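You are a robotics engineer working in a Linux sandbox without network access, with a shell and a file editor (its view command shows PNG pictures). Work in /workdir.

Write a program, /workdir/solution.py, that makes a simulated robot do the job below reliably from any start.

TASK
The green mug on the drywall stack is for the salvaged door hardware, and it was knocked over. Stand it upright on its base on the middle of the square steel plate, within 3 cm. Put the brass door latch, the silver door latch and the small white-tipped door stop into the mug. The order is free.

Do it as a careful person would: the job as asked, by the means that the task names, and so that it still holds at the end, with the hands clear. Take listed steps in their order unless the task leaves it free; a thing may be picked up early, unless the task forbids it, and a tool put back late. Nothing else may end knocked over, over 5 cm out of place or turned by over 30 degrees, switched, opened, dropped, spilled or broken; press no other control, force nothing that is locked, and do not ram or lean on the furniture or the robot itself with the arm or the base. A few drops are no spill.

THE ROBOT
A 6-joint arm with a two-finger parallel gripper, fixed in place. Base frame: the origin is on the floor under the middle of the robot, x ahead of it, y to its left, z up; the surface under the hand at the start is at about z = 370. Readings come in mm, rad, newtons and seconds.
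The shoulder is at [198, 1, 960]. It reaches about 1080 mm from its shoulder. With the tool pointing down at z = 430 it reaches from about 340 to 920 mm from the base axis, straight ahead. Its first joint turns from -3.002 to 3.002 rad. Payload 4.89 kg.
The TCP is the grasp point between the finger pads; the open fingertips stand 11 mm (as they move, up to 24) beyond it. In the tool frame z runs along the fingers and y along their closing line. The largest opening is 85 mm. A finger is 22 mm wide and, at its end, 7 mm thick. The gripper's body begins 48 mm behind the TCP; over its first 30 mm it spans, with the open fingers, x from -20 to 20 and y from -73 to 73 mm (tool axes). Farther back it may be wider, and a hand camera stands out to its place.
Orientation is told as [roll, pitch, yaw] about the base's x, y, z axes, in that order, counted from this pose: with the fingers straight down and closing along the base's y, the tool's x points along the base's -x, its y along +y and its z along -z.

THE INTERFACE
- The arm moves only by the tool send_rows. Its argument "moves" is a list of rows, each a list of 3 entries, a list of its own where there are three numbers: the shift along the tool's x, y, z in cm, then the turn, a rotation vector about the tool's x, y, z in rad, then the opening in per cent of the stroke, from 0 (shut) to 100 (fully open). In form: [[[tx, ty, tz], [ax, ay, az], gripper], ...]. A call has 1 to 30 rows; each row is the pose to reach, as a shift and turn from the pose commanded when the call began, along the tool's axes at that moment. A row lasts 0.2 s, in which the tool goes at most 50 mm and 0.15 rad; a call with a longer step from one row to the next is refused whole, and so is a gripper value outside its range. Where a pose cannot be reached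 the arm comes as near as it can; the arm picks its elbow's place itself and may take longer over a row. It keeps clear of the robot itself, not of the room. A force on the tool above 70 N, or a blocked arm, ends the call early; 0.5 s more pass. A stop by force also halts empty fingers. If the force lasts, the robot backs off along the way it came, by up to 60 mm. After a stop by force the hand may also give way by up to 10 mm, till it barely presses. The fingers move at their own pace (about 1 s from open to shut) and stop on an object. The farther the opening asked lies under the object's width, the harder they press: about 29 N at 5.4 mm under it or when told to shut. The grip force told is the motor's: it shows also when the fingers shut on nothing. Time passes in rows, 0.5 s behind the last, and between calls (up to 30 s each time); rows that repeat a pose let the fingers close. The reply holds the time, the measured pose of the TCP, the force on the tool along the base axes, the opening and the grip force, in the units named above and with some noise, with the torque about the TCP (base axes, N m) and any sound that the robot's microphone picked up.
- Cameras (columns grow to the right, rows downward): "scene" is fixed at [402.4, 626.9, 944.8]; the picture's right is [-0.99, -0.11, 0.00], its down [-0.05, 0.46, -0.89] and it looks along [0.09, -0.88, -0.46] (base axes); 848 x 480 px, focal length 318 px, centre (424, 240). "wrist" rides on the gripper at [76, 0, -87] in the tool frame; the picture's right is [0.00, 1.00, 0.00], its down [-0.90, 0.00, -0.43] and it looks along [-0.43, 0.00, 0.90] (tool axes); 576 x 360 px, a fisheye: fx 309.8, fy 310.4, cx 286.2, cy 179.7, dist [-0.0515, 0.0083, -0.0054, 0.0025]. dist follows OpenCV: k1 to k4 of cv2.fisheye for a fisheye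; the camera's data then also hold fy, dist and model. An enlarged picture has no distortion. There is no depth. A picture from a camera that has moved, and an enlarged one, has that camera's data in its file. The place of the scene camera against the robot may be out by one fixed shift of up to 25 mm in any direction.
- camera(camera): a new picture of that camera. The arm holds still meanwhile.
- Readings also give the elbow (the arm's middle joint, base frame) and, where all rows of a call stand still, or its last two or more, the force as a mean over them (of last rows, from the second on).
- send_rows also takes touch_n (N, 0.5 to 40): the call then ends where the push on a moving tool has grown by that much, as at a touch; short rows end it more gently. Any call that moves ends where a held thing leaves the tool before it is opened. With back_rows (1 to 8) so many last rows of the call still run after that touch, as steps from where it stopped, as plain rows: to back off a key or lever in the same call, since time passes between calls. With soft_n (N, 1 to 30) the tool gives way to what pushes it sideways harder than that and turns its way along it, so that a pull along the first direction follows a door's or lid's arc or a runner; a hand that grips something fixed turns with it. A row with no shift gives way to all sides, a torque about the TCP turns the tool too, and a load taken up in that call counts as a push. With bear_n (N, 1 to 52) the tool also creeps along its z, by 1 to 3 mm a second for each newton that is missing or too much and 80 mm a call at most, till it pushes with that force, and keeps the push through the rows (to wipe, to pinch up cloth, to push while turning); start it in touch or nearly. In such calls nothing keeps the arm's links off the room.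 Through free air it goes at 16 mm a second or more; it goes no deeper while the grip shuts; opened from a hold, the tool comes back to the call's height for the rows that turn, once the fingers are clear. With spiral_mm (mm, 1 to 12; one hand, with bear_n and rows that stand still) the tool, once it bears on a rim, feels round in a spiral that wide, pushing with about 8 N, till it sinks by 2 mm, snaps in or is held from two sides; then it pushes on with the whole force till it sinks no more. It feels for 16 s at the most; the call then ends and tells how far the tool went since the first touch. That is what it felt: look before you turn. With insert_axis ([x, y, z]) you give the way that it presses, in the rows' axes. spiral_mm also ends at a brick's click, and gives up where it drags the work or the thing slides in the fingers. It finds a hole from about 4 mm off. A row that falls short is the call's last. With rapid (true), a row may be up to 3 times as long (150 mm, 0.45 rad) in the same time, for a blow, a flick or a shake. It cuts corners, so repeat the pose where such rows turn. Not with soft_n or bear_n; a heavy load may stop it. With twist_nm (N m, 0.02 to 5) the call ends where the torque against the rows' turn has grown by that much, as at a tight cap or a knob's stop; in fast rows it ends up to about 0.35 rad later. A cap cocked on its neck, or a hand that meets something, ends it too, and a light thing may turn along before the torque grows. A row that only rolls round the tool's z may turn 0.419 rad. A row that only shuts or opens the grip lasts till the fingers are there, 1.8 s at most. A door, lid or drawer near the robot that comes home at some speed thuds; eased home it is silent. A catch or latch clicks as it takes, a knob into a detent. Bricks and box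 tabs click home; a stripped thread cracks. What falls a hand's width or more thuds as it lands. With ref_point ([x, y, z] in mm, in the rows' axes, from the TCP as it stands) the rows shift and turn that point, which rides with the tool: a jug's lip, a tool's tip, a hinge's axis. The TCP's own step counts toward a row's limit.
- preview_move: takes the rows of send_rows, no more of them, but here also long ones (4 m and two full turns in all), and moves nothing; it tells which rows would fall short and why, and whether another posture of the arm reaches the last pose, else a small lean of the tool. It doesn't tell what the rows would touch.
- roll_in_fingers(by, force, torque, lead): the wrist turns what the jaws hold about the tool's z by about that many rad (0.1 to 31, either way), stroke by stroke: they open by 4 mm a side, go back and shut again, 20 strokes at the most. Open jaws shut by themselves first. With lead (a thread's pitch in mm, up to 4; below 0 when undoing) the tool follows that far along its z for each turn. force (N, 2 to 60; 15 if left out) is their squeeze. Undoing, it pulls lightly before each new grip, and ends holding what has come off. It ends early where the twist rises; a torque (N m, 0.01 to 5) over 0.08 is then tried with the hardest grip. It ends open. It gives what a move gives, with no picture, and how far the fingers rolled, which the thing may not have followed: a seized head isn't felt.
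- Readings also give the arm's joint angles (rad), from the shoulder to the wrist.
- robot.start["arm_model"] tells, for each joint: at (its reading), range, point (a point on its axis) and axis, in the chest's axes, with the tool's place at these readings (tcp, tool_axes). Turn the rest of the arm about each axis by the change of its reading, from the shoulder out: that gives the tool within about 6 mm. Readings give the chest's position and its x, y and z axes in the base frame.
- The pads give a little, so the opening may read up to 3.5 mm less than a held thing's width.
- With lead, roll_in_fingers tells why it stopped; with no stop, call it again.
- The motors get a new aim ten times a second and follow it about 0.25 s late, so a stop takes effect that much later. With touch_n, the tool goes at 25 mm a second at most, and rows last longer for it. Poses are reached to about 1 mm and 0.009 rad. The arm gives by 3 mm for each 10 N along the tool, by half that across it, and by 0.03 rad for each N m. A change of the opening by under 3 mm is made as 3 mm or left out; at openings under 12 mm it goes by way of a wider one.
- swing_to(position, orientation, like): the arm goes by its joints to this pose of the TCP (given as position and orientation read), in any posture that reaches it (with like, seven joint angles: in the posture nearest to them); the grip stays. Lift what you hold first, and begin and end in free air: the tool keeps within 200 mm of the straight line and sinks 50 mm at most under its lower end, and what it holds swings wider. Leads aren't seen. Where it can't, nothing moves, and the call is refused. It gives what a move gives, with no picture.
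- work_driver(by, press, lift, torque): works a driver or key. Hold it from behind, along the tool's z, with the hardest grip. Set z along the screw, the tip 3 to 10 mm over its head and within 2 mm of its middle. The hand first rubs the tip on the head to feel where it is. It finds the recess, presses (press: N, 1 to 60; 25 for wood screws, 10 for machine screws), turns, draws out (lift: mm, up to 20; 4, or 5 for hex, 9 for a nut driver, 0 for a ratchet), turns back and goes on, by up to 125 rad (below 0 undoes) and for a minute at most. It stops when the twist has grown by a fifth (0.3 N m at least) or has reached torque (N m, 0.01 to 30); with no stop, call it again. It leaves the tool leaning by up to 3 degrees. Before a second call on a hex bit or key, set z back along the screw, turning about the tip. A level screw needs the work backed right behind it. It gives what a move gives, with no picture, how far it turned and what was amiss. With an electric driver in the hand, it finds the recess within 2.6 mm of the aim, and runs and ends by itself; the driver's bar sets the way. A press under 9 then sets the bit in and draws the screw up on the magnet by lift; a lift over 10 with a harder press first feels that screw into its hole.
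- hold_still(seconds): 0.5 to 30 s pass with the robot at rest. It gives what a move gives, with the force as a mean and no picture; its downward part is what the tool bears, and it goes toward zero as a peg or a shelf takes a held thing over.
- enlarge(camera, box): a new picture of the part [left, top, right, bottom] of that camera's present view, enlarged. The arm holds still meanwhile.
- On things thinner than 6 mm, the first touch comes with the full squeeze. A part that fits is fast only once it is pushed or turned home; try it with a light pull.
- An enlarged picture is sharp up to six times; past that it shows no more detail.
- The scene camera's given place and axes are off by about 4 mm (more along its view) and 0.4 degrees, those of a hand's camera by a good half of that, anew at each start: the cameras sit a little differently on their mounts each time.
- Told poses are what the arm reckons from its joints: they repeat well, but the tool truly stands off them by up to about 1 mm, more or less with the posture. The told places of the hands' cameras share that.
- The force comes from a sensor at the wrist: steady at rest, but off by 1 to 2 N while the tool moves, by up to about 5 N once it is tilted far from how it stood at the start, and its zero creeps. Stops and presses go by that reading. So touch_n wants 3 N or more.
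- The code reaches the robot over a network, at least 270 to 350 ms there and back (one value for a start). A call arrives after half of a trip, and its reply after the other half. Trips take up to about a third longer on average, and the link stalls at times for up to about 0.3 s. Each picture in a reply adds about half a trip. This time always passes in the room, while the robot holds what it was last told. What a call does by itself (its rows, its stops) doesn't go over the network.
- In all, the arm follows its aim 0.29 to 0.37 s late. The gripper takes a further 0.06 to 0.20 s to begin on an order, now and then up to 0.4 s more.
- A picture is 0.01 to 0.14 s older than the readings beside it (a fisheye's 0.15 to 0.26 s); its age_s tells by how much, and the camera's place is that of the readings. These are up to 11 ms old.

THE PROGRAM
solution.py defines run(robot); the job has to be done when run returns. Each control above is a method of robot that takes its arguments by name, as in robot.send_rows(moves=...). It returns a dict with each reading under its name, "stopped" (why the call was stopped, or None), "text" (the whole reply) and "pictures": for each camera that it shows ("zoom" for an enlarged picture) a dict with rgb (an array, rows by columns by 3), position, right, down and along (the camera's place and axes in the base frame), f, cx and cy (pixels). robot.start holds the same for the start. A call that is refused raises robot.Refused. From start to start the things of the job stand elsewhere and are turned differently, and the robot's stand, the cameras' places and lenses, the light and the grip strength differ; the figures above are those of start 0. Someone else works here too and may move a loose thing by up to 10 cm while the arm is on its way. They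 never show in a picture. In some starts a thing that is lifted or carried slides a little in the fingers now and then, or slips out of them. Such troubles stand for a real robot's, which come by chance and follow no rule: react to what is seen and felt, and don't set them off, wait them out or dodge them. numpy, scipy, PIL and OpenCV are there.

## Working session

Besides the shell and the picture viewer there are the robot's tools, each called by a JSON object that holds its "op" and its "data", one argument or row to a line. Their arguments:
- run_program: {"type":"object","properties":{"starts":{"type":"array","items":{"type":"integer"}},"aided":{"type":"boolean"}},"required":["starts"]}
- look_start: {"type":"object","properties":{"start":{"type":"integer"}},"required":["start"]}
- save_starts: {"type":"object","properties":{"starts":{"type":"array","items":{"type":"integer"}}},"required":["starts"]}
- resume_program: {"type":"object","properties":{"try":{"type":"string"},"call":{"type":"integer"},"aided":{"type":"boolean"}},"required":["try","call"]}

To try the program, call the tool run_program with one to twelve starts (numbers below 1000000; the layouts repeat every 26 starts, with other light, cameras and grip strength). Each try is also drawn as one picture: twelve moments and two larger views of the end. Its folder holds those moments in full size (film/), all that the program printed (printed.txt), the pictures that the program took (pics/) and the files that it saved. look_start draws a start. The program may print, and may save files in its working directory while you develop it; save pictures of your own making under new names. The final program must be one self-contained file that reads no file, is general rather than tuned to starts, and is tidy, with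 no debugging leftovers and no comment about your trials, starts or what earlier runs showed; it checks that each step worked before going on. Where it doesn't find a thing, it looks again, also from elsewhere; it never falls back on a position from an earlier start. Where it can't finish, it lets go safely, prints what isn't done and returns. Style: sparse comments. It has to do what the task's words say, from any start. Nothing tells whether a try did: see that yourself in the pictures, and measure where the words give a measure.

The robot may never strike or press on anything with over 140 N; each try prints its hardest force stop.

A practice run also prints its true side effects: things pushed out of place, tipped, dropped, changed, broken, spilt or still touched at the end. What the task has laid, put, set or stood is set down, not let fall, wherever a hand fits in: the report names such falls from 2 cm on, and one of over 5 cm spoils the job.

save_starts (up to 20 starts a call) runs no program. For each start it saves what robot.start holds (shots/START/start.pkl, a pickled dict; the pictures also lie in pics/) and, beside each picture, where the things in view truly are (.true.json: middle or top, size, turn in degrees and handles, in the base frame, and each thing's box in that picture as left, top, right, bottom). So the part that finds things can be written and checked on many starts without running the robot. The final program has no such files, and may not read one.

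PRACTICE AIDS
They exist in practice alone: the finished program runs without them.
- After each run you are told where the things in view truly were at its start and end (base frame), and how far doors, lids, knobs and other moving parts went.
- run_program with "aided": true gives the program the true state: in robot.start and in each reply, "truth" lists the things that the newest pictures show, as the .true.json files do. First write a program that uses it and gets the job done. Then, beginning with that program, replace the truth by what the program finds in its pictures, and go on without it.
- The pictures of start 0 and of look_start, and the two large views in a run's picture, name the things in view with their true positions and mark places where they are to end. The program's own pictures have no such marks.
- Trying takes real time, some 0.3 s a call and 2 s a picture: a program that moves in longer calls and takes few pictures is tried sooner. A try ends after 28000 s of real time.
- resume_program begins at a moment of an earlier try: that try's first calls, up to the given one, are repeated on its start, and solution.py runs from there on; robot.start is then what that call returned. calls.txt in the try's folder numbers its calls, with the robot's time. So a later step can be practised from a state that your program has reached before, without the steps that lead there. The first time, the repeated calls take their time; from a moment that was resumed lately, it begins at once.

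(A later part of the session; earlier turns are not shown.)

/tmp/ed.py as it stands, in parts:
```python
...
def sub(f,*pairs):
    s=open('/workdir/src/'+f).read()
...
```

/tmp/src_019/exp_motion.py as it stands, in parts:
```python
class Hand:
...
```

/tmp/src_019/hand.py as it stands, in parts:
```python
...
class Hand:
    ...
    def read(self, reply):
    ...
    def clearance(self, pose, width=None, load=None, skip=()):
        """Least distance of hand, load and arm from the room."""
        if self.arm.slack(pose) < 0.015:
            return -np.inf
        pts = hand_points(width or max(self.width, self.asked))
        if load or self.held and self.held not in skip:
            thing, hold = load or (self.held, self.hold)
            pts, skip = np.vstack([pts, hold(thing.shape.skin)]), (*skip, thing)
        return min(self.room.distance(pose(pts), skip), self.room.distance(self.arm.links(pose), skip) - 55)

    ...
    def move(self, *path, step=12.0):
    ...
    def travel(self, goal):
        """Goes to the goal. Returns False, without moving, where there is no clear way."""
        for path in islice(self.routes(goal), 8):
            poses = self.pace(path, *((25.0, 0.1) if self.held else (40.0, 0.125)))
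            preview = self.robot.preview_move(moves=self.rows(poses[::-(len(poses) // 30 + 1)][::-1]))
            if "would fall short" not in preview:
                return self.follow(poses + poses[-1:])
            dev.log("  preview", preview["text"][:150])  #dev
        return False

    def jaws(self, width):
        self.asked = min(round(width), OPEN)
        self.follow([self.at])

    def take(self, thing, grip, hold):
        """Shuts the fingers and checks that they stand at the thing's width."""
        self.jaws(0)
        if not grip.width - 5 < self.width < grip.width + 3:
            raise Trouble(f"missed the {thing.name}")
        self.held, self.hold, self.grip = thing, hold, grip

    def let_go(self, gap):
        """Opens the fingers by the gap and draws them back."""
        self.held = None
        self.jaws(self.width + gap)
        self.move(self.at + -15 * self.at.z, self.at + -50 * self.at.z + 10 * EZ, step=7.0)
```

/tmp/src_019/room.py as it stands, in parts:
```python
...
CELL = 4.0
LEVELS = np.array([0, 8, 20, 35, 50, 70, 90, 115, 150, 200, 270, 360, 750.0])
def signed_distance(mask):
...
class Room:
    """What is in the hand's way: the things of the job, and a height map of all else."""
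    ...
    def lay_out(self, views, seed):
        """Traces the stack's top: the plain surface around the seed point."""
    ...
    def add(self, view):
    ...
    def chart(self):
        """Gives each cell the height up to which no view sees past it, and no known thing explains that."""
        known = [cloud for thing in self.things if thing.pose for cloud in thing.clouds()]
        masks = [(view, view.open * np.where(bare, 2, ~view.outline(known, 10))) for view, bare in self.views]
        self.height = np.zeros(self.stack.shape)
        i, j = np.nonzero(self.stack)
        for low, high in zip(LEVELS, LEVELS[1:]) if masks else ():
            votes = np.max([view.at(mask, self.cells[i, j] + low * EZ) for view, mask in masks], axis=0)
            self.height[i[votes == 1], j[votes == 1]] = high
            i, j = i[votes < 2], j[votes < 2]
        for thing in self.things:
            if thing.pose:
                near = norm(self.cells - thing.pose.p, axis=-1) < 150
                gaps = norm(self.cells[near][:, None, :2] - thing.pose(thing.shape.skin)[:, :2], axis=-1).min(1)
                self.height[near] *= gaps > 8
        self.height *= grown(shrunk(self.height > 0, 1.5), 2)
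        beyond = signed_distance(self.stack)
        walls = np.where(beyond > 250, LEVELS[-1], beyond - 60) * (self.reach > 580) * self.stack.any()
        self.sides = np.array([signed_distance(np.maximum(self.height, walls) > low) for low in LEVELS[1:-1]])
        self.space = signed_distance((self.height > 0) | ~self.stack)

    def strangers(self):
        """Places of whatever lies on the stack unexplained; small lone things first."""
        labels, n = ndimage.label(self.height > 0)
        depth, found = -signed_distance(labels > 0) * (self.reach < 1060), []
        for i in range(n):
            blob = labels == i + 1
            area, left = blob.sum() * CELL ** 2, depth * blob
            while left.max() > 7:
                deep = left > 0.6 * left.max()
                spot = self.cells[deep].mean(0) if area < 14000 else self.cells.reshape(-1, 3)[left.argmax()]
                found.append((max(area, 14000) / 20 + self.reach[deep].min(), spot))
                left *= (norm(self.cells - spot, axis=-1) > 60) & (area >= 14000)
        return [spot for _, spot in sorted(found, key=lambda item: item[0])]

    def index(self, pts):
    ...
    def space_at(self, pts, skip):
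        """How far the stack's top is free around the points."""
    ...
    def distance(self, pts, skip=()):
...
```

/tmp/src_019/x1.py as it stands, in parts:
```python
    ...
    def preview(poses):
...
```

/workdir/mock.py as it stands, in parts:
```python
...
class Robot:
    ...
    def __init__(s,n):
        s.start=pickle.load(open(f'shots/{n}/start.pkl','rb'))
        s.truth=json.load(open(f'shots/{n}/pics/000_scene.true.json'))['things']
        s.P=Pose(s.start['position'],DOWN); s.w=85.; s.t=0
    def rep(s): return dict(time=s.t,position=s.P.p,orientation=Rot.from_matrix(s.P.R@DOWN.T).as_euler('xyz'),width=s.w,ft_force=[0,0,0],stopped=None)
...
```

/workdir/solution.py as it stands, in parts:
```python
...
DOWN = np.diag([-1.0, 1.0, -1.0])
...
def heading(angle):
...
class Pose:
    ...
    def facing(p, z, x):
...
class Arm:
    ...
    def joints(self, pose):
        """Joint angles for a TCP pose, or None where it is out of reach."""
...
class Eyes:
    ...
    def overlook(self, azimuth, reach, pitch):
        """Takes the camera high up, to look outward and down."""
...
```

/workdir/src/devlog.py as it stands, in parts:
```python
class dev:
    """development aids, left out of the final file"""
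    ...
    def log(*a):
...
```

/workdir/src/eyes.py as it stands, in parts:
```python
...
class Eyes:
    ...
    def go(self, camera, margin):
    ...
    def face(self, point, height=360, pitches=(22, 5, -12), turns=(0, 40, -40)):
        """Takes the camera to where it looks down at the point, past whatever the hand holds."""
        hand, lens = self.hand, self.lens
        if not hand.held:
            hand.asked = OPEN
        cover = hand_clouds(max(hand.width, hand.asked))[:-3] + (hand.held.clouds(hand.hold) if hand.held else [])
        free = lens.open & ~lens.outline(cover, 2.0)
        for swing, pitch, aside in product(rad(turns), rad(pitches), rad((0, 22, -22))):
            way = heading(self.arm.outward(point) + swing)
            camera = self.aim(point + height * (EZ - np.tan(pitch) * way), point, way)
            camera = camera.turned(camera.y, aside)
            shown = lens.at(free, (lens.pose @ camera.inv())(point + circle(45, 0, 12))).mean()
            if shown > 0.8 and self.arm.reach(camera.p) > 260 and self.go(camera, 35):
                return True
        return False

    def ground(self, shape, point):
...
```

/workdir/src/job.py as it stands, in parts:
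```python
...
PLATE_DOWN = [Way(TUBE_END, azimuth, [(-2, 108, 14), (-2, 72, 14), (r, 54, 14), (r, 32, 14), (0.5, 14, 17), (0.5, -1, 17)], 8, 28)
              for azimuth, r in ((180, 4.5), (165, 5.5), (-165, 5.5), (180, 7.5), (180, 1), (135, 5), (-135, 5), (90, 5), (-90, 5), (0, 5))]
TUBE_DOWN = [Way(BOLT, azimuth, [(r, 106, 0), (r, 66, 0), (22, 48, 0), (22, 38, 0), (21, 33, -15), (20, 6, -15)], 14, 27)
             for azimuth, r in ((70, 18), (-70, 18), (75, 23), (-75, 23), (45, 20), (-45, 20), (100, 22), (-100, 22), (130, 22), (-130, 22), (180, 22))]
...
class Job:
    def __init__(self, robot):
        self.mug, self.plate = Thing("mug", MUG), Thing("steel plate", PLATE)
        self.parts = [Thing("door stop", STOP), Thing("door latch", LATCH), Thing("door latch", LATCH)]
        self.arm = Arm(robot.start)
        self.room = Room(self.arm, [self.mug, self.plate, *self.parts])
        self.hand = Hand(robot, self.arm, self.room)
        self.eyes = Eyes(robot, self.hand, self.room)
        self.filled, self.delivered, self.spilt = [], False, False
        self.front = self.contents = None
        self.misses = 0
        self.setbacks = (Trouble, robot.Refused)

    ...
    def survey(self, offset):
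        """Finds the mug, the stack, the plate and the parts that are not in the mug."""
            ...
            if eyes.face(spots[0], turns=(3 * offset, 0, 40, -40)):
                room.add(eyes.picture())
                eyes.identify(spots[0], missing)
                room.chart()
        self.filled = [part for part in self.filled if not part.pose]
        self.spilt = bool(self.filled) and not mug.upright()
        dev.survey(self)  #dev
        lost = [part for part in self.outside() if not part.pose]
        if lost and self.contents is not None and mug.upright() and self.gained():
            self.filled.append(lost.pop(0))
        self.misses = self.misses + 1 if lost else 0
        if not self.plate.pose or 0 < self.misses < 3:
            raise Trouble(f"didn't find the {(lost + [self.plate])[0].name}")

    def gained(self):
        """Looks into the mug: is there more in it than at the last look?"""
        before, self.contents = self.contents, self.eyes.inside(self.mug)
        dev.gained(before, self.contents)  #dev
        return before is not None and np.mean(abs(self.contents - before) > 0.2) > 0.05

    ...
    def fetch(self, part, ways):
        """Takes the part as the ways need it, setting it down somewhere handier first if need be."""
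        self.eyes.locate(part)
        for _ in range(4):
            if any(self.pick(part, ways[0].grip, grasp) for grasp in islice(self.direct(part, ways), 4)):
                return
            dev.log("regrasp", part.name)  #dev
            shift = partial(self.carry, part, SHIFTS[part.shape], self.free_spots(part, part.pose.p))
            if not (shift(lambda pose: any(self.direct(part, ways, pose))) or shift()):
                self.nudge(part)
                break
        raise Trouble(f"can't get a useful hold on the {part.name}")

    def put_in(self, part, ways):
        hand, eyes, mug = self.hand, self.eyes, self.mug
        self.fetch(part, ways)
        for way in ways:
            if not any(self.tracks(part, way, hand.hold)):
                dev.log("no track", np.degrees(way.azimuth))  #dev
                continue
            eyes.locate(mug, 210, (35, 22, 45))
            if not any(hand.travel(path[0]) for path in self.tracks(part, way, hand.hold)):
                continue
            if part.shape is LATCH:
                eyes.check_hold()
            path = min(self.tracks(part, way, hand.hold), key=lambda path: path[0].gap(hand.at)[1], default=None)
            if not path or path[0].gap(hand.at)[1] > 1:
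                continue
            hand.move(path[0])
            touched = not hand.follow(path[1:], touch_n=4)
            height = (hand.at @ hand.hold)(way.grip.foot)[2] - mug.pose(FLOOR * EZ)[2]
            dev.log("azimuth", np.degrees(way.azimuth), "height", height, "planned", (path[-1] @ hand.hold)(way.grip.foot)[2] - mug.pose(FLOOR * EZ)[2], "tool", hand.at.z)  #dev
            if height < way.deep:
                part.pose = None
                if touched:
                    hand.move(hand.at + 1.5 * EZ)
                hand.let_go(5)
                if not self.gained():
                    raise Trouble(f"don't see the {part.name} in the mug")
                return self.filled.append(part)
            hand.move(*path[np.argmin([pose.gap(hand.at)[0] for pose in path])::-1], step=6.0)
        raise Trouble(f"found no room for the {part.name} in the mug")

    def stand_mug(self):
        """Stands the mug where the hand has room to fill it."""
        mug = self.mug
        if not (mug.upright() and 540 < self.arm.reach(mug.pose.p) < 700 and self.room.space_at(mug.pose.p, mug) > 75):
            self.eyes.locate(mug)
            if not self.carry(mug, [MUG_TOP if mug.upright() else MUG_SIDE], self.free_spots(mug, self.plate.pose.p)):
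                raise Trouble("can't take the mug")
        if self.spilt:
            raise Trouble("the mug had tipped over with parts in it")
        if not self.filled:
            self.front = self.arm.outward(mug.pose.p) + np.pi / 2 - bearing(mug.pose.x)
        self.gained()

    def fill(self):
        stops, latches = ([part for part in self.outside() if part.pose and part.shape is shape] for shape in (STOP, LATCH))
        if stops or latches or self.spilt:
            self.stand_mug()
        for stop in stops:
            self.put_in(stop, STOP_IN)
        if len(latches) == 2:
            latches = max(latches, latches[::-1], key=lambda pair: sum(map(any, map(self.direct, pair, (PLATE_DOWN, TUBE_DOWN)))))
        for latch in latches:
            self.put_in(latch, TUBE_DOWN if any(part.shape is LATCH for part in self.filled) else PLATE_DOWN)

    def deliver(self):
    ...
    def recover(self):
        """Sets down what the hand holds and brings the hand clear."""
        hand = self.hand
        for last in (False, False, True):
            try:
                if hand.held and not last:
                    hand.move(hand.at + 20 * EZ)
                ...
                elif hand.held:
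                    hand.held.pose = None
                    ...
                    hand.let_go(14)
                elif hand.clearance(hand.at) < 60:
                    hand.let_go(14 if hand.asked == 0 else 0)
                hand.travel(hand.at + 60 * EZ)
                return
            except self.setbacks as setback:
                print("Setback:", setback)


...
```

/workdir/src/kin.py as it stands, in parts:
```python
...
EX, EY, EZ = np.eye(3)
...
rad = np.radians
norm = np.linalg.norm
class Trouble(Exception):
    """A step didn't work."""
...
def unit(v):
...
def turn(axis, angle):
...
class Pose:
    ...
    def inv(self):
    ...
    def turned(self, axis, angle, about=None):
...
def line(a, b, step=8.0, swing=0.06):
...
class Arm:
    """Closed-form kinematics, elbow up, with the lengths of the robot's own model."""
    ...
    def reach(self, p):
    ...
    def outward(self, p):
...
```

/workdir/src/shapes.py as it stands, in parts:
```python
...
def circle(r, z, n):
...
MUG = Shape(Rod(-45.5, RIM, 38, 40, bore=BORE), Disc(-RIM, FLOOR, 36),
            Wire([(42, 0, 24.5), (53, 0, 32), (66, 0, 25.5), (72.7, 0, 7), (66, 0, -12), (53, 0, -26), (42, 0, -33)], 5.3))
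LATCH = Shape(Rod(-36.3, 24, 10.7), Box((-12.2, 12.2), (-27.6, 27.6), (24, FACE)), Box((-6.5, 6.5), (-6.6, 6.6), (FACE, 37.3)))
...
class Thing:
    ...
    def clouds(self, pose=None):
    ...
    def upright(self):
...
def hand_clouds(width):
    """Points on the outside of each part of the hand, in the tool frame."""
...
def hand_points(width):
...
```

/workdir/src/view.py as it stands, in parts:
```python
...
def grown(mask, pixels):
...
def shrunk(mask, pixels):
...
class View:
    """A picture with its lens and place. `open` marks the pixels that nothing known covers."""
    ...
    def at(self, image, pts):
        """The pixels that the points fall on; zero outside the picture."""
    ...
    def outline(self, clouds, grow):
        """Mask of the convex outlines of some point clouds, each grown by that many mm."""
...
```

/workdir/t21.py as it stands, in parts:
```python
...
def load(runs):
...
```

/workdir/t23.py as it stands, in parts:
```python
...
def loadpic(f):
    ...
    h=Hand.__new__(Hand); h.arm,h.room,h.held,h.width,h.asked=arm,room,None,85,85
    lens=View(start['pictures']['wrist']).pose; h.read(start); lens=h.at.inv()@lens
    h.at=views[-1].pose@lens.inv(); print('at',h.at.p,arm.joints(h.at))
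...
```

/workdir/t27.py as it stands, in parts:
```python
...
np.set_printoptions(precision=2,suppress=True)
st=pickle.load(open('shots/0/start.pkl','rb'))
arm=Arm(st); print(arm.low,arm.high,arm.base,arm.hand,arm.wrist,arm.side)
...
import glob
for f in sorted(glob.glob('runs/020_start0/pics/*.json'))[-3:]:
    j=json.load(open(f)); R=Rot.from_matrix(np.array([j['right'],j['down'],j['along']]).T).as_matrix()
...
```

View /workdir/pics/g.jpg

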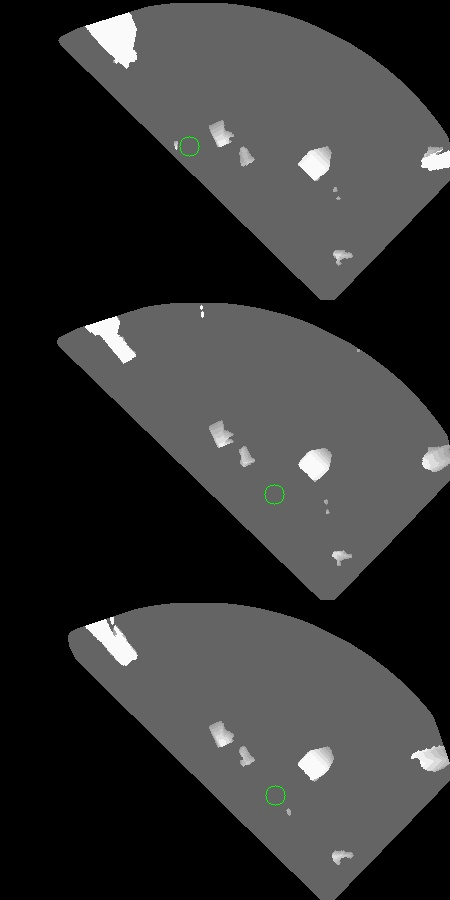

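```bash
cd /workdir; grep -h "inside changed" runs/019_*/printed.txt runs/020_start13/log.txt | awk '{print $4,$5,$6}' | sort -k2 | tr '\n' ';'; echo; cat > t28.py <<'E'
from t23 import *
import glob
run='runs/020_start0'; start=pickle.load(open('shots/0/start.pkl','rb'))
arm=Arm(start); h=Hand.__new__(Hand); h.read(start); lens=h.at.inv()@View(start['pictures']['wrist']).pose
def L(n):
    v=View(loadpic(f'{run}/pics/{n:03d}_wrist.png')); at=v.pose@lens.inv(); v.open&=~v.outline([at(c) for c in hand_clouds(85)[:-3]],2.0); return v
ims=[]
for sw,ex,mp,yaw,sp in (([116,119,122,126,129,132,136],[144,150,156,162],(672,39),0,(485,-545)),([238,241,244,247,251,254,257],[265,270,276,281],(479,-301),58,(432,-505)),([376,379,382,385,388,391,395],[403,408,414,419],(478,-305),58,(394,-361)),([470,473,476,479,482,486,489],[497,502,508,513,518,523],(408,-528),36,(405,-359))):
    mug=Thing('mug',MUG); mug.pose=Pose((*mp,417.5),turn(EZ,rad(yaw)))
    room=Room(arm,[mug]); room.lay_out([L(n) for n in sw],mug.pose.p)
    row=[]
    for e in ([],ex):
        for n in e: room.add(L(n))
        room.chart()
        known=mug.clouds()
        masks = [(view, view.open * np.where(bare, 2, ~view.outline(known, 10))) for view, bare in room.views]
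        votes=np.array([v.at(m,room.cells+10*EZ) for v,m in masks])
        odd=((votes==1).sum(0)>(votes==2).sum(0))&room.stack
        im=np.dstack([room.stack*80+(room.height>0)*170,room.stack*80+odd*170,room.stack*80+odd*170]).astype(np.uint8)
        cv2.circle(im,room.index(np.array([*sp,0]))[::-1],14,(0,255,0),1)
        row.append(im[300:600,50:500][::-1,::-1])
    ims.append(np.hstack(row))
cv2.imwrite('pics/g.jpg',np.vstack(ims))
E
python3 t28.py
```

```text
0.0 0.0 0.0;0.0 0.0 0.0;0.0 0.0 0.0;0.0 0.0 0.0;0.0 0.0 0.0;0.0 0.0 0.0;0.0 0.0 0.0;0.0 0.0 0.0;0.0 0.0 0.0;0.0 0.0 0.0;0.0 0.0 0.0;0.0 0.0 0.0;0.0 0.0 0.0;0.0 0.0 0.0;0.0 0.0 0.0;0.0 0.0 0.0;0.0 0.0 0.0;0.0 0.0 0.0;0.0 0.0 0.0;0.0 0.0 0.0;0.0 0.0 0.0;0.0 0.0 0.0;0.0 0.0 0.0;0.0 0.0 0.0;0.0 0.0 0.0;0.0 0.0 0.0;0.01 0.0 0.0;0.07 0.0 0.0;0.16 0.0 0.0;0.08 0.01 0.0;0.09 0.01 0.0;0.16 0.01 0.0;0.15 0.03 0.0;0.2 0.05 0.01;0.18 0.06 0.01;0.36 0.13 0.04;0.22 0.13 0.11;0.24 0.13 0.11;0.2 0.14 0.11;0.19 0.14 0.12;0.25 0.14 0.12;0.21 0.14 0.13;0.21 0.15 0.12;0.26 0.15 0.12;0.34 0.15 0.12;0.25 0.15 0.13;0.22 0.15 0.14;0.23 0.15 0.14;0.55 0.18 0.08;0.46 0.21 0.13;0.57 0.25 0.13;0.47 0.25 0.16;0.61 0.28 0.17;0.5 0.28 0.18;0.54 0.28 0.19;0.68 0.29 0.11;0.59 0.34 0.2;0.64 0.36 0.22;0.76 0.38 0.16;0.65 0.46 0.34;0.69 0.46 0.35;0.66 0.49 0.36;0.7 0.51 0.34;0.67 0.52 0.42;0.66 0.53 0.35;0.65 0.53 0.39;0.73 0.57 0.36;0.74 0.57 0.41;0.76 0.59 0.43;0.71 0.59 0.45;0.76 0.6 0.4;
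```

View /workdir/pics/g.jpg

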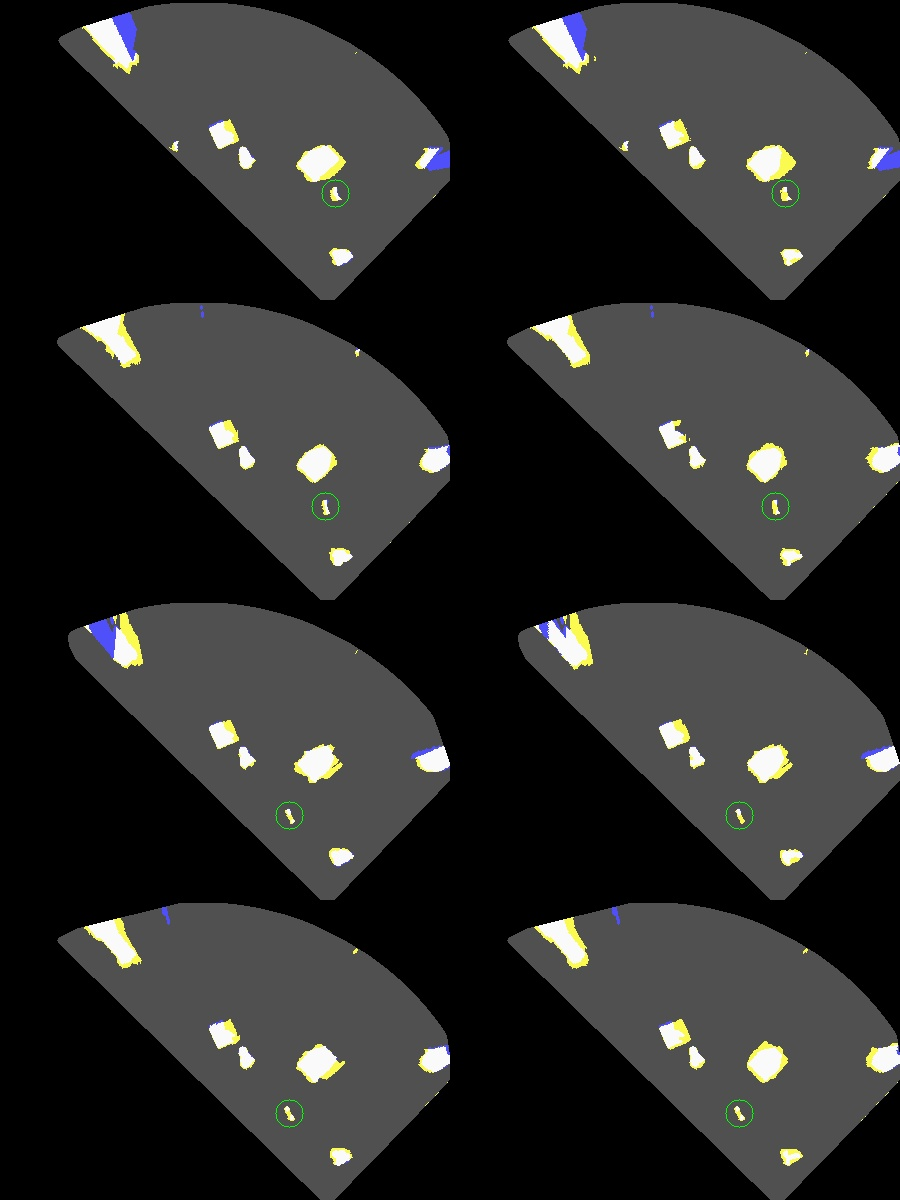

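```bash
cd /workdir; grep -B1 "inside changed 0.\(2 0.05\|18 0.06\|36 0.13\)" runs/019_*/printed.txt runs/020_start13/log.txt | cut -c1-250
```

```text
runs/019_start11/printed.txt-[574]   fit40 mug  0.63 [ 628.8 -225.5  417.5] z 0/0 err [3.6 2.6 0.5] yaw 74.0 tilt 0
runs/019_start11/printed.txt:[574] inside changed 0.18 0.06 0.01 [('stop', [635.0, -208.0, 404.0], 0), ('latch', [621.0, -239.0, 415.0], 72)]
--
runs/019_start3/printed.txt-[798]   fit58 mug  0.59 [671.  -19.9 417.5] z 0/0 err [0.7 1.6 0.5] yaw 101.0 tilt 0
runs/019_start3/printed.txt:[798] inside changed 0.36 0.13 0.04 [('stop', [670.0, -1.0, 404.0], 0), ('latch', [671.0, -34.0, 415.0], 73)]
--
runs/020_start13/log.txt-[371]   fit25 mug  0.54 [ 659.8 -107.2  417.5] z 0/0 err [-0.8  0.1  0.5] yaw 149.0 tilt 0
runs/020_start13/log.txt:[371] inside changed 0.2 0.05 0.01 [('stop', [663.0, -87.0, 404.0], 0), ('latch', [656.0, -120.0, 415.0], 73)]
```

```bash
cd /workdir; cp -r src /tmp/src_020; cat ed.py; cat > /tmp/e.py <<'E'
from ed import sub
sub('room.py',
'''        self.height *= grown(shrunk(self.height > 0, 1.5), 2)
        beyond = signed_distance(self.stack)
        walls = np.where(beyond > 250, LEVELS[-1], beyond - 60) * (self.reach > 580) * self.stack.any()
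''','''        self.height *= grown(shrunk(self.height > 0, 1.5), 2)
        votes = np.array([view.at(mask, self.cells[self.stack] + 10 * EZ) for view, mask in masks])
        self.odd = self.height > 0
        self.odd[self.stack] |= (votes == 1).sum(0) > (votes == 2).sum(0)
        self.inland = -signed_distance(self.stack)
        walls = np.where(self.inland < -250, LEVELS[-1], -self.inland - 60) * (self.reach > 580) * self.stack.any()
''',
'''        labels, n = ndimage.label(self.height > 0)
        depth, found = -signed_distance(labels > 0) * (self.reach < 1060), []
        for i in range(n):
            blob = labels == i + 1
            area, left = blob.sum() * CELL ** 2, depth * blob
            while left.max() > 7:
                deep = left > 0.6 * left.max()
                spot = self.cells[deep].mean(0) if area < 14000 else self.cells.reshape(-1, 3)[left.argmax()]
                found.append((max(area, 14000) / 20 + self.reach[deep].min(), spot))
                left *= (norm(self.cells - spot, axis=-1) > 60) & (area >= 14000)
        return [spot for _, spot in sorted(found, key=lambda item: item[0])]
''','''        found = []
        for mask, rank in ((self.height > 0, 0), (self.odd, 300)):
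            labels, n = ndimage.label(mask)
            depth = -signed_distance(mask) * (self.reach < 1060)
            for blob in (labels == i + 1 for i in range(n)):
                area, left = blob.sum() * CELL ** 2, depth * blob
                while left.max() > 7 or left.any() and 250 < area < 14000:
                    deep = left > 0.6 * left.max()
                    spot = self.cells[deep].mean(0) if area < 14000 else self.cells.reshape(-1, 3)[left.argmax()]
                    found.append((rank + max(area, 14000) / 20 + (area >= 14000) * 300 + self.reach[deep].min(), spot))
                    left *= (norm(self.cells - spot, axis=-1) > 60) & (area >= 14000)
        return [spot for _, spot in sorted(found, key=lambda item: item[0])]
''')
sub('hand.py',
'''            dev.log("  preview", preview["text"][:150])  #dev
        return False
''','''            dev.log("  preview", preview["text"][:150])  #dev
        return self.withdraw(30) and self.travel(goal)

    def withdraw(self, wanted):
        """Edges toward more room, till it has the wanted clearance. Returns whether that was new and worked."""
        path = [self.at]
        while len(path) < 40 and self.clearance(here := path[-1]) < wanted:
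            steps = [here + 10 * unit(step) for step in product((-1, 0, 1), (-1, 0, 1), (0, 1))]
            steps += [here.turned(axis, angle) for axis in (EX, EY, EZ) for angle in (-0.05, 0.05)]
            path.append(max(steps, key=self.clearance))
            if not self.clearance(path[-1]) > self.clearance(here) + 0.3:
                path.pop()
                break
        if path[1:]:
            dev.log("withdraw", len(path), self.clearance(self.at), self.clearance(path[-1]), path[-1].p - self.at.p)  #dev
            self.move(*path[1:])
        return len(path) > 1 and self.clearance(self.at) > wanted
''')
sub('eyes.py',
'''        for swing, pitch, aside in product(rad(turns), rad(pitches), rad((0, 22, -22))):
''','''        cameras = []
        for swing, pitch, aside in product(rad([*turns, 80, -80]), rad(pitches), rad((0, 22, -22))):
''',
'''            if shown > 0.8 and self.arm.reach(camera.p) > 260 and self.go(camera, 35):
                return True
        return False
''','''            if shown > 0.8 and self.arm.reach(camera.p) > 260:
                cameras.append(camera)
        if hand.held:
            cameras.sort(key=lambda camera: -min(self.room.inland[self.room.index(camera(lens.pose.inv().p))], 80))
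        return any(self.go(camera, 35) for camera in cameras)
''',
'''"""Takes the camera to where it looks down at the point, past whatever the hand holds."""''',
'''"""Takes the camera to where it looks down at the point; a held thing stays out of the view and over the stack."""''')
sub('job.py',
'''        self.front = self.contents = None
''','''        self.front = self.contents = self.station = None
''',
'''mug.upright() and self.gained():''','''mug.upright() and self.gained(0.3):''',
'''    def gained(self):''','''    def gained(self, contrast=0.2):''',
'''abs(self.contents - before) > 0.2) > 0.05''','''abs(self.contents - before) > contrast) > 0.05''',
'''        raise Trouble(f"found no room for the {part.name} in the mug")''','''        self.station = None
        raise Trouble(f"found no room for the {part.name} in the mug")''',
'''        if not (mug.upright() and 540 < self.arm.reach(mug.pose.p) < 700 and self.room.space_at(mug.pose.p, mug) > 75):
''','''        stayed = self.station is not None and norm(mug.pose.p - self.station) < 25
        handy = 540 < self.arm.reach(mug.pose.p) < 700 and self.room.space_at(mug.pose.p, mug) > 75
        if not (mug.upright() and (stayed or handy)):
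''',
'''                raise Trouble("can't take the mug")
''','''                raise Trouble("can't take the mug")
            self.station = mug.pose.p
''',
'''        for latch in latches:
            self.put_in(latch, TUBE_DOWN if any(part.shape is LATCH for part in self.filled) else PLATE_DOWN)
''','''        for latch, ways in zip(latches, (PLATE_DOWN, TUBE_DOWN)[-len(latches):]):
            self.put_in(latch, ways)
''',
'''        raise Trouble(f"can't get a useful hold on the {part.name}")''','''        self.station = None
        raise Trouble(f"can't get a useful hold on the {part.name}")''',
'''                elif hand.clearance(hand.at) < 60:
                    hand.let_go(14 if hand.asked == 0 else 0)
                hand.travel(hand.at + 60 * EZ)
                return
''','''                elif not last and self.room.distance(hand.at(hand_points(hand.width))) < 25:
                    hand.let_go(14 if hand.asked == 0 else 0)
                return hand.withdraw(70)
''')
E
python3 /tmp/e.py && ./build.sh
```

```text
import sys
def sub(f,*pairs):
    s=open('/workdir/src/'+f).read()
    for a,b in zip(pairs[::2],pairs[1::2]):
        assert s.count(a)==1,(f,s.count(a),a)
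        s=s.replace(a,b)
    open('/workdir/src/'+f,'w').write(s)
1363 solution.py
```

```bash
cd /workdir; cat > /tmp/e.py <<'E'
from ed import sub
sub('job.py',
'''                return hand.withdraw(70)
''','''                above = hand.at + 60 * EZ
                return hand.clearance(above) > 40 and hand.travel(above) or hand.withdraw(70)
''')
E
python3 /tmp/e.py && ./build.sh; cat src/x2.py; cat > t29.py <<'E'
import sys; sys.argv=['x']
from mock import *
import solution as S
S.dev.log=lambda *a: print(*a)
np.set_printoptions(precision=2,suppress=True)
r=Robot(0); job=Job(r); job.survey(0); hand=job.hand
j=json.load(open('runs/020_start0/pics/675_zoom.json')); R=Rot.from_matrix(np.array([j['right'],j['down'],j['along']]).T).as_matrix()
at0=Pose(r.start['position'],DOWN); L=at0.inv()@View(r.start['pictures']['wrist']).pose
P=Pose(j['position'],R)@L.inv()
for back,up in ((0,0),(20,30),(40,80),(60,120)):
    r.P=P+(-back*P.z+up*EZ); r.w=14; hand.read(r.rep()); hand.asked=14
    t=time.time(); print('clear',hand.clearance(hand.at)); print(job.eyes.overlook(rad(-70),430,rad(8)),time.time()-t)
E
python3 t29.py; (timeout 550 python3 mock.py $(seq 0 12) > /tmp/m1.txt 2>&1 &) ; timeout 550 python3 mock.py $(seq 13 25) > /tmp/m2.txt 2>&1; sleep 4; cat /tmp/m1.txt /tmp/m2.txt | grep -v ^cpu
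```

```text
1364 solution.py


def run(robot):
    dev.begin(robot)
    h = Hand(robot, None, None)
    def show(tag):
        r = robot.camera(camera="wrist")
        print(tag, h.at.p, h.width, [(t["name"][:10], t["centre"], t["yaw"], t["tilt"]) for t in r["truth"] if t["name"][:4] in ("door", "mug")][:3])
    h.asked = 0
    foot = np.array([661.3, -106.0, 378.0])
    h.move(h.at + 2.5 * EZ)
    show("held")
    axis = np.cross(EZ, heading(rad(-100)))
    h.move(h.at.turned(axis, rad(1.5), foot) + -1 * EZ)
    h.move(h.at, h.at)
    show("leaned")
    h.jaws(h.width + 5)
    show("open")
    h.move(h.at + -15 * h.at.z, h.at + -50 * h.at.z + 10 * EZ, step=7.0)
    show("clear")
lens 0.6850330292654085 [ 0.88  1.28 -3.2 ]
clear 44.35116431209604
False 0.15397429466247559
clear 25.728271233781413
withdraw 2 25.728271233781413 32.92388235376693 [  0. -10.   0.]
False 0.3424375057220459
clear -7.91602449688439
withdraw 7 -7.91602449688439 36.159544576397394 [ 14.14 -54.14   0.  ]
True 0.32488584518432617
clear -43.0827983182109
True 0.042792558670043945
0: mug45- stop0+ [0 h7] atch42+ [180 h5] atch55+ [70 h6] mug33+ off 0 sim 227 real 2
1: mug45+ stop10- [0 h9] atch35+ [180 h-1] atch55+ [70 h6] mug33+ off 0 sim 233 real 3
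2: mug45- stop10- [0 h9] atch35+ [180 h-1] atch55+ [70 h6] mug33+ off 0 sim 225 real 2
3: mug45- stop10- [0 h9] atch90+ atch42+ [180 h5] atch55+ [70 h6] mug33+ off 0 sim 268 real 3
4: mug45+ stop0+ [0 h7] atch35+ [180 h-1] atch55+ [70 h6] mug33+ off 0 sim 245 real 3
5: mug45- stop0+ [0 h7] atch42+ [180 h5] atch90+ atch65+ [70 h6] mug33+ off 0 sim 250 real 2
6: mug45- stop0+ [0 h7] atch35+ [180 h-1] atch55+ [70 h6] mug33+ off 0 sim 224 real 2
7: mug45+ stop10- [0 h9] atch35+ [180 h-1] atch55+ [70 h6] mug33+ off 0 sim 247 real 3
8: mug45+ stop0+ [0 h7] atch35+ [180 h-1] atch55+ [70 h6] mug33+ off 0 sim 233 real 3
9: mug55- stop0+ [0 h7] atch35+ [180 h-1] atch55+ [70 h6] mug33+ off 0 sim 234 real 3
10: mug45+ stop0+ [0 h7] atch35+ [180 h-1] atch55+ [70 h6] mug33+ off 0 sim 225 real 2
11: mug45- stop0+ [0 h7] atch90+ atch35+ [180 h-1] atch55+ [70 h6] mug33+ off 0 sim 253 real 3
12: mug45+ stop0+ [0 h7] atch90+ atch42+ [180 h5] atch55+ [70 h6] mug33+ off 0 sim 255 real 2
13: mug45+ stop0+ [0 h7] atch35+ [180 h-1] atch55+ [70 h6] mug33+ off 0 sim 236 real 2
14: mug45- stop0+ [0 h7] atch42+ [180 h5] atch55+ [70 h6] mug33+ off 0 sim 224 real 2
15: mug45+ stop30+ stop0+ [0 h7] atch70+ atch35+ [180 h-1] atch55+ [70 h6] mug33+ off 0 sim 294 real 3
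16: mug45+ stop0+ [0 h7] atch35+ [180 h-1] atch55+ [70 h6] mug33+ off 0 sim 243 real 2
17: mug45+ stop0+ [0 h7] atch42+ [180 h5] atch55+ [70 h6] mug33+ off 0 sim 244 real 3
18: mug45+ stop0+ [0 h7] atch35+ [180 h-1] atch55+ [70 h6] mug33+ off 0 sim 240 real 2
19: mug45- stop0+ [0 h7] atch35+ [180 h-1] atch55+ [70 h6] mug33+ off 0 sim 217 real 2
20: mug45+ stop0+ [0 h7] atch35+ [180 h-1] atch55+ [70 h6] mug33+ off 0 sim 233 real 2
21: mug45- stop0+ [0 h7] atch35+ [180 h-1] atch55+ [70 h6] mug33+ off 0 sim 224 real 2
22: mug45+ stop0+ [0 h7] atch90+ atch35+ [180 h-1] atch55+ [70 h6] mug33+ off 0 sim 255 real 2
23: mug45- stop0+ [0 h7] atch42+ [180 h5] atch55+ [70 h6] mug33+ off 0 sim 231 real 2
24: mug45+ stop0+ [0 h7] atch42+ [180 h5] atch55+ [70 h6] mug33+ off 0 sim 228 real 2
25: mug45- stop0+ [0 h7] atch42+ [180 h5] atch55+ [70 h6] mug33+ off 0 sim 217 real 2
```

```bash
cd /workdir; cat > t30.py <<'E'
import sys; W=float(sys.argv[1]); sys.argv=['x']
from mock import *
import solution as S
S.dev.log=lambda *a: None
np.set_printoptions(precision=2,suppress=True)
r=Robot(0); job=Job(r); job.survey(0); hand=job.hand
wd=Hand.withdraw; used=[0]
def w2(self,w): used[0]+=1; return wd(self,W)
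Hand.withdraw=w2
rng=np.random.default_rng(0); n=bad=0; t=time.time()
while n<300:
    p=job.arm.base*[1,1,0]+heading(rng.uniform(-1.4,0.3))*rng.uniform(420,950)+EZ*rng.uniform(410,520)
    if job.room.inland[job.room.index(p)]<20: continue
    tilt=rng.uniform(0,1.05); z=-EZ*np.cos(tilt)+np.sin(tilt)*heading(rng.uniform(0,6.3))
    P=Pose.facing(p,z,heading(rng.uniform(0,6.3)))
    r.P=P; r.w=14; hand.read(r.rep()); hand.asked=14
    if not hand.clearance(P)>5: continue
    n+=1
    if not job.eyes.overlook(rad(rng.choice([-70,-30,10,50])),430,rad(8)):
        bad+=1; print(p,z,job.arm.joints(P),round(hand.clearance(P)),round(hand.clearance(hand.at)))
print('bad',bad,'withdraws',used,time.time()-t)
E
python3 t30.py 30 | tail -12 & python3 t30.py 90 | tail -12; wait
```

```text
[ 474.44 -277.87  419.62] [ 0.45 -0.53 -0.72] [-0.86  1.78  1.83  4.38  1.57  2.88] 25 35
[ 339.29 -352.47  436.08] [ 0.4  -0.37 -0.84] [-1.39  1.67  2.07  4.22  1.24 -2.28] 21 28
[ 416.29 -305.71  431.15] [ 0.84 -0.19 -0.51] [-1.5   1.88  1.88  4.21  0.61  1.66] 7 31
bad 3 withdraws [5] 16.281251907348633
[ 339.29 -352.47  436.08] [ 0.4  -0.37 -0.84] [-1.39  1.67  2.07  4.22  1.24 -2.28] 21 28
[ 416.29 -305.71  431.15] [ 0.84 -0.19 -0.51] [-1.5   1.88  1.88  4.21  0.61  1.66] 7 52
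bad 2 withdraws [3] 16.661890983581543
```

```bash
cd /workdir; cat > /tmp/e.py <<'E'
from ed import sub
s=open('/workdir/src/hand.py').read()
a=s.index('    def withdraw('); b=s.index('    def jaws(')
sub('hand.py', s[a:b], '''    def withdraw(self):
        """Makes a short straight move out of a tight place. Returns whether that gained room."""
        now, out = self.clearance(self.at), self.arm.outward(self.at.p)
        goals = [self.at + far * heading(out + rad(swing)) + up * EZ
                 for far, swing, up in product((0, 60, 120, 180), (0, 50, -50, 180), (0, 30, 80))]
        goals = [goal for goal in goals if all(self.clearance(pose) > min(now - 1, 18) for pose in line(self.at, goal, 15))]
        goal = max(goals, key=lambda goal: min(self.clearance(goal), 90))
        if min(self.clearance(goal), 90) < now + 15:
            return False
        dev.log("withdraw", now, self.clearance(goal), goal.p - self.at.p)  #dev
        self.move(goal)
        return True

''',
'return self.withdraw(30) and self.travel(goal)','return self.withdraw() and self.travel(goal)',
'''        """Least distance of hand, load and arm from the room."""
        if self.arm.slack(pose) < 0.015:
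            return -np.inf
''','''        """Least distance of hand, load and arm from the room; nearness to a joint stop counts too."""
        slack = 3000 * (self.arm.slack(pose) - 0.015)
        if slack < -40:
            return slack
''',
'return min(self.room.distance(pose(pts), skip),','return min(slack, self.room.distance(pose(pts), skip),')
sub('job.py','''                above = hand.at + 60 * EZ
                return hand.clearance(above) > 40 and hand.travel(above) or hand.withdraw(70)
''','''                return hand.withdraw()
''')
E
python3 /tmp/e.py && ./build.sh; sed -i 's/def w2(self,w): used\[0\]+=1; return wd(self,W)/def w2(self): used[0]+=1; return wd(self)/; s/while n<300/while n<900/; s/default_rng(0)/default_rng(int(W))/' t30.py; python3 t30.py 0 | tail -12 & python3 t30.py 1 | tail -12; wait; python3 t29.py
```

```text
1362 solution.py
bad 0 withdraws [24] 51.27445411682129
bad 0 withdraws [21] 51.837210178375244
lens 0.6850330292654085 [ 0.88  1.28 -3.2 ]
clear 44.35116431209604
withdraw 52.81778837625224 123.40740658859762 [  35.14 -114.74   80.  ]
True 0.46279311180114746
clear 25.728271233781413
withdraw 25.728271233781413 91.68981815640795 [  35.28 -114.7     0.  ]
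True 0.4459984302520752
clear -7.91602449688439
withdraw -7.91602449688439 93.83625084972263 [  35.43 -114.65    0.  ]
True 0.39823055267333984
clear -43.0827983182109
True 0.040766239166259766
```

```bash
cd /workdir; cat > /tmp/e.py <<'E'
from ed import sub
sub('job.py','''                return hand.withdraw()
''','''                above = hand.at + 60 * EZ
                return hand.clearance(above) > 40 and hand.travel(above) or hand.withdraw()
''')
E
python3 /tmp/e.py && ./build.sh; (timeout 550 python3 mock.py $(seq 0 12) > /tmp/m1.txt 2>&1 &) ; timeout 550 python3 mock.py $(seq 13 25) > /tmp/m2.txt 2>&1; sleep 4; cat /tmp/m1.txt /tmp/m2.txt | grep -v ^cpu | grep -vc "off 0 sim"; python3 - <<'E'
import sys; sys.argv=['x']
from t23 import *
import time
run='runs/020_start0'; start=pickle.load(open('shots/0/start.pkl','rb'))
arm=Arm(start); h=Hand.__new__(Hand); h.read(start); lens=h.at.inv()@View(start['pictures']['wrist']).pose
def L(n):
    v=View(loadpic(f'{run}/pics/{n:03d}_wrist.png')); at=v.pose@lens.inv(); v.open&=~v.outline([at(c) for c in hand_clouds(85)[:-3]],2.0); return v
mug=Thing('mug',MUG); mug.pose=Pose((408,-528,417.5),turn(EZ,rad(36)))
room=Room(arm,[mug]); room.lay_out([L(n) for n in [470,473,476,479,482,486,489]],mug.pose.p)
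t=time.time(); print([s[:2].round().tolist() for s in room.strangers()],time.time()-t)
E
```

```text
1363 solution.py
0
[[387.0, -369.0], [422.0, -351.0], [625.0, -185.0], [229.0, -568.0], [720.0, -84.0], [608.0, -472.0], [401.0, -359.0], [235.0, -563.0], [622.0, -186.0], [723.0, -96.0], [602.0, -906.0], [1040.0, 296.0], [602.0, -906.0], [544.0, -456.0], [596.0, -416.0], [596.0, -536.0], [604.0, -476.0], [664.0, -480.0], [1008.0, 296.0], [1068.0, 312.0]] 0.16941118240356445
```

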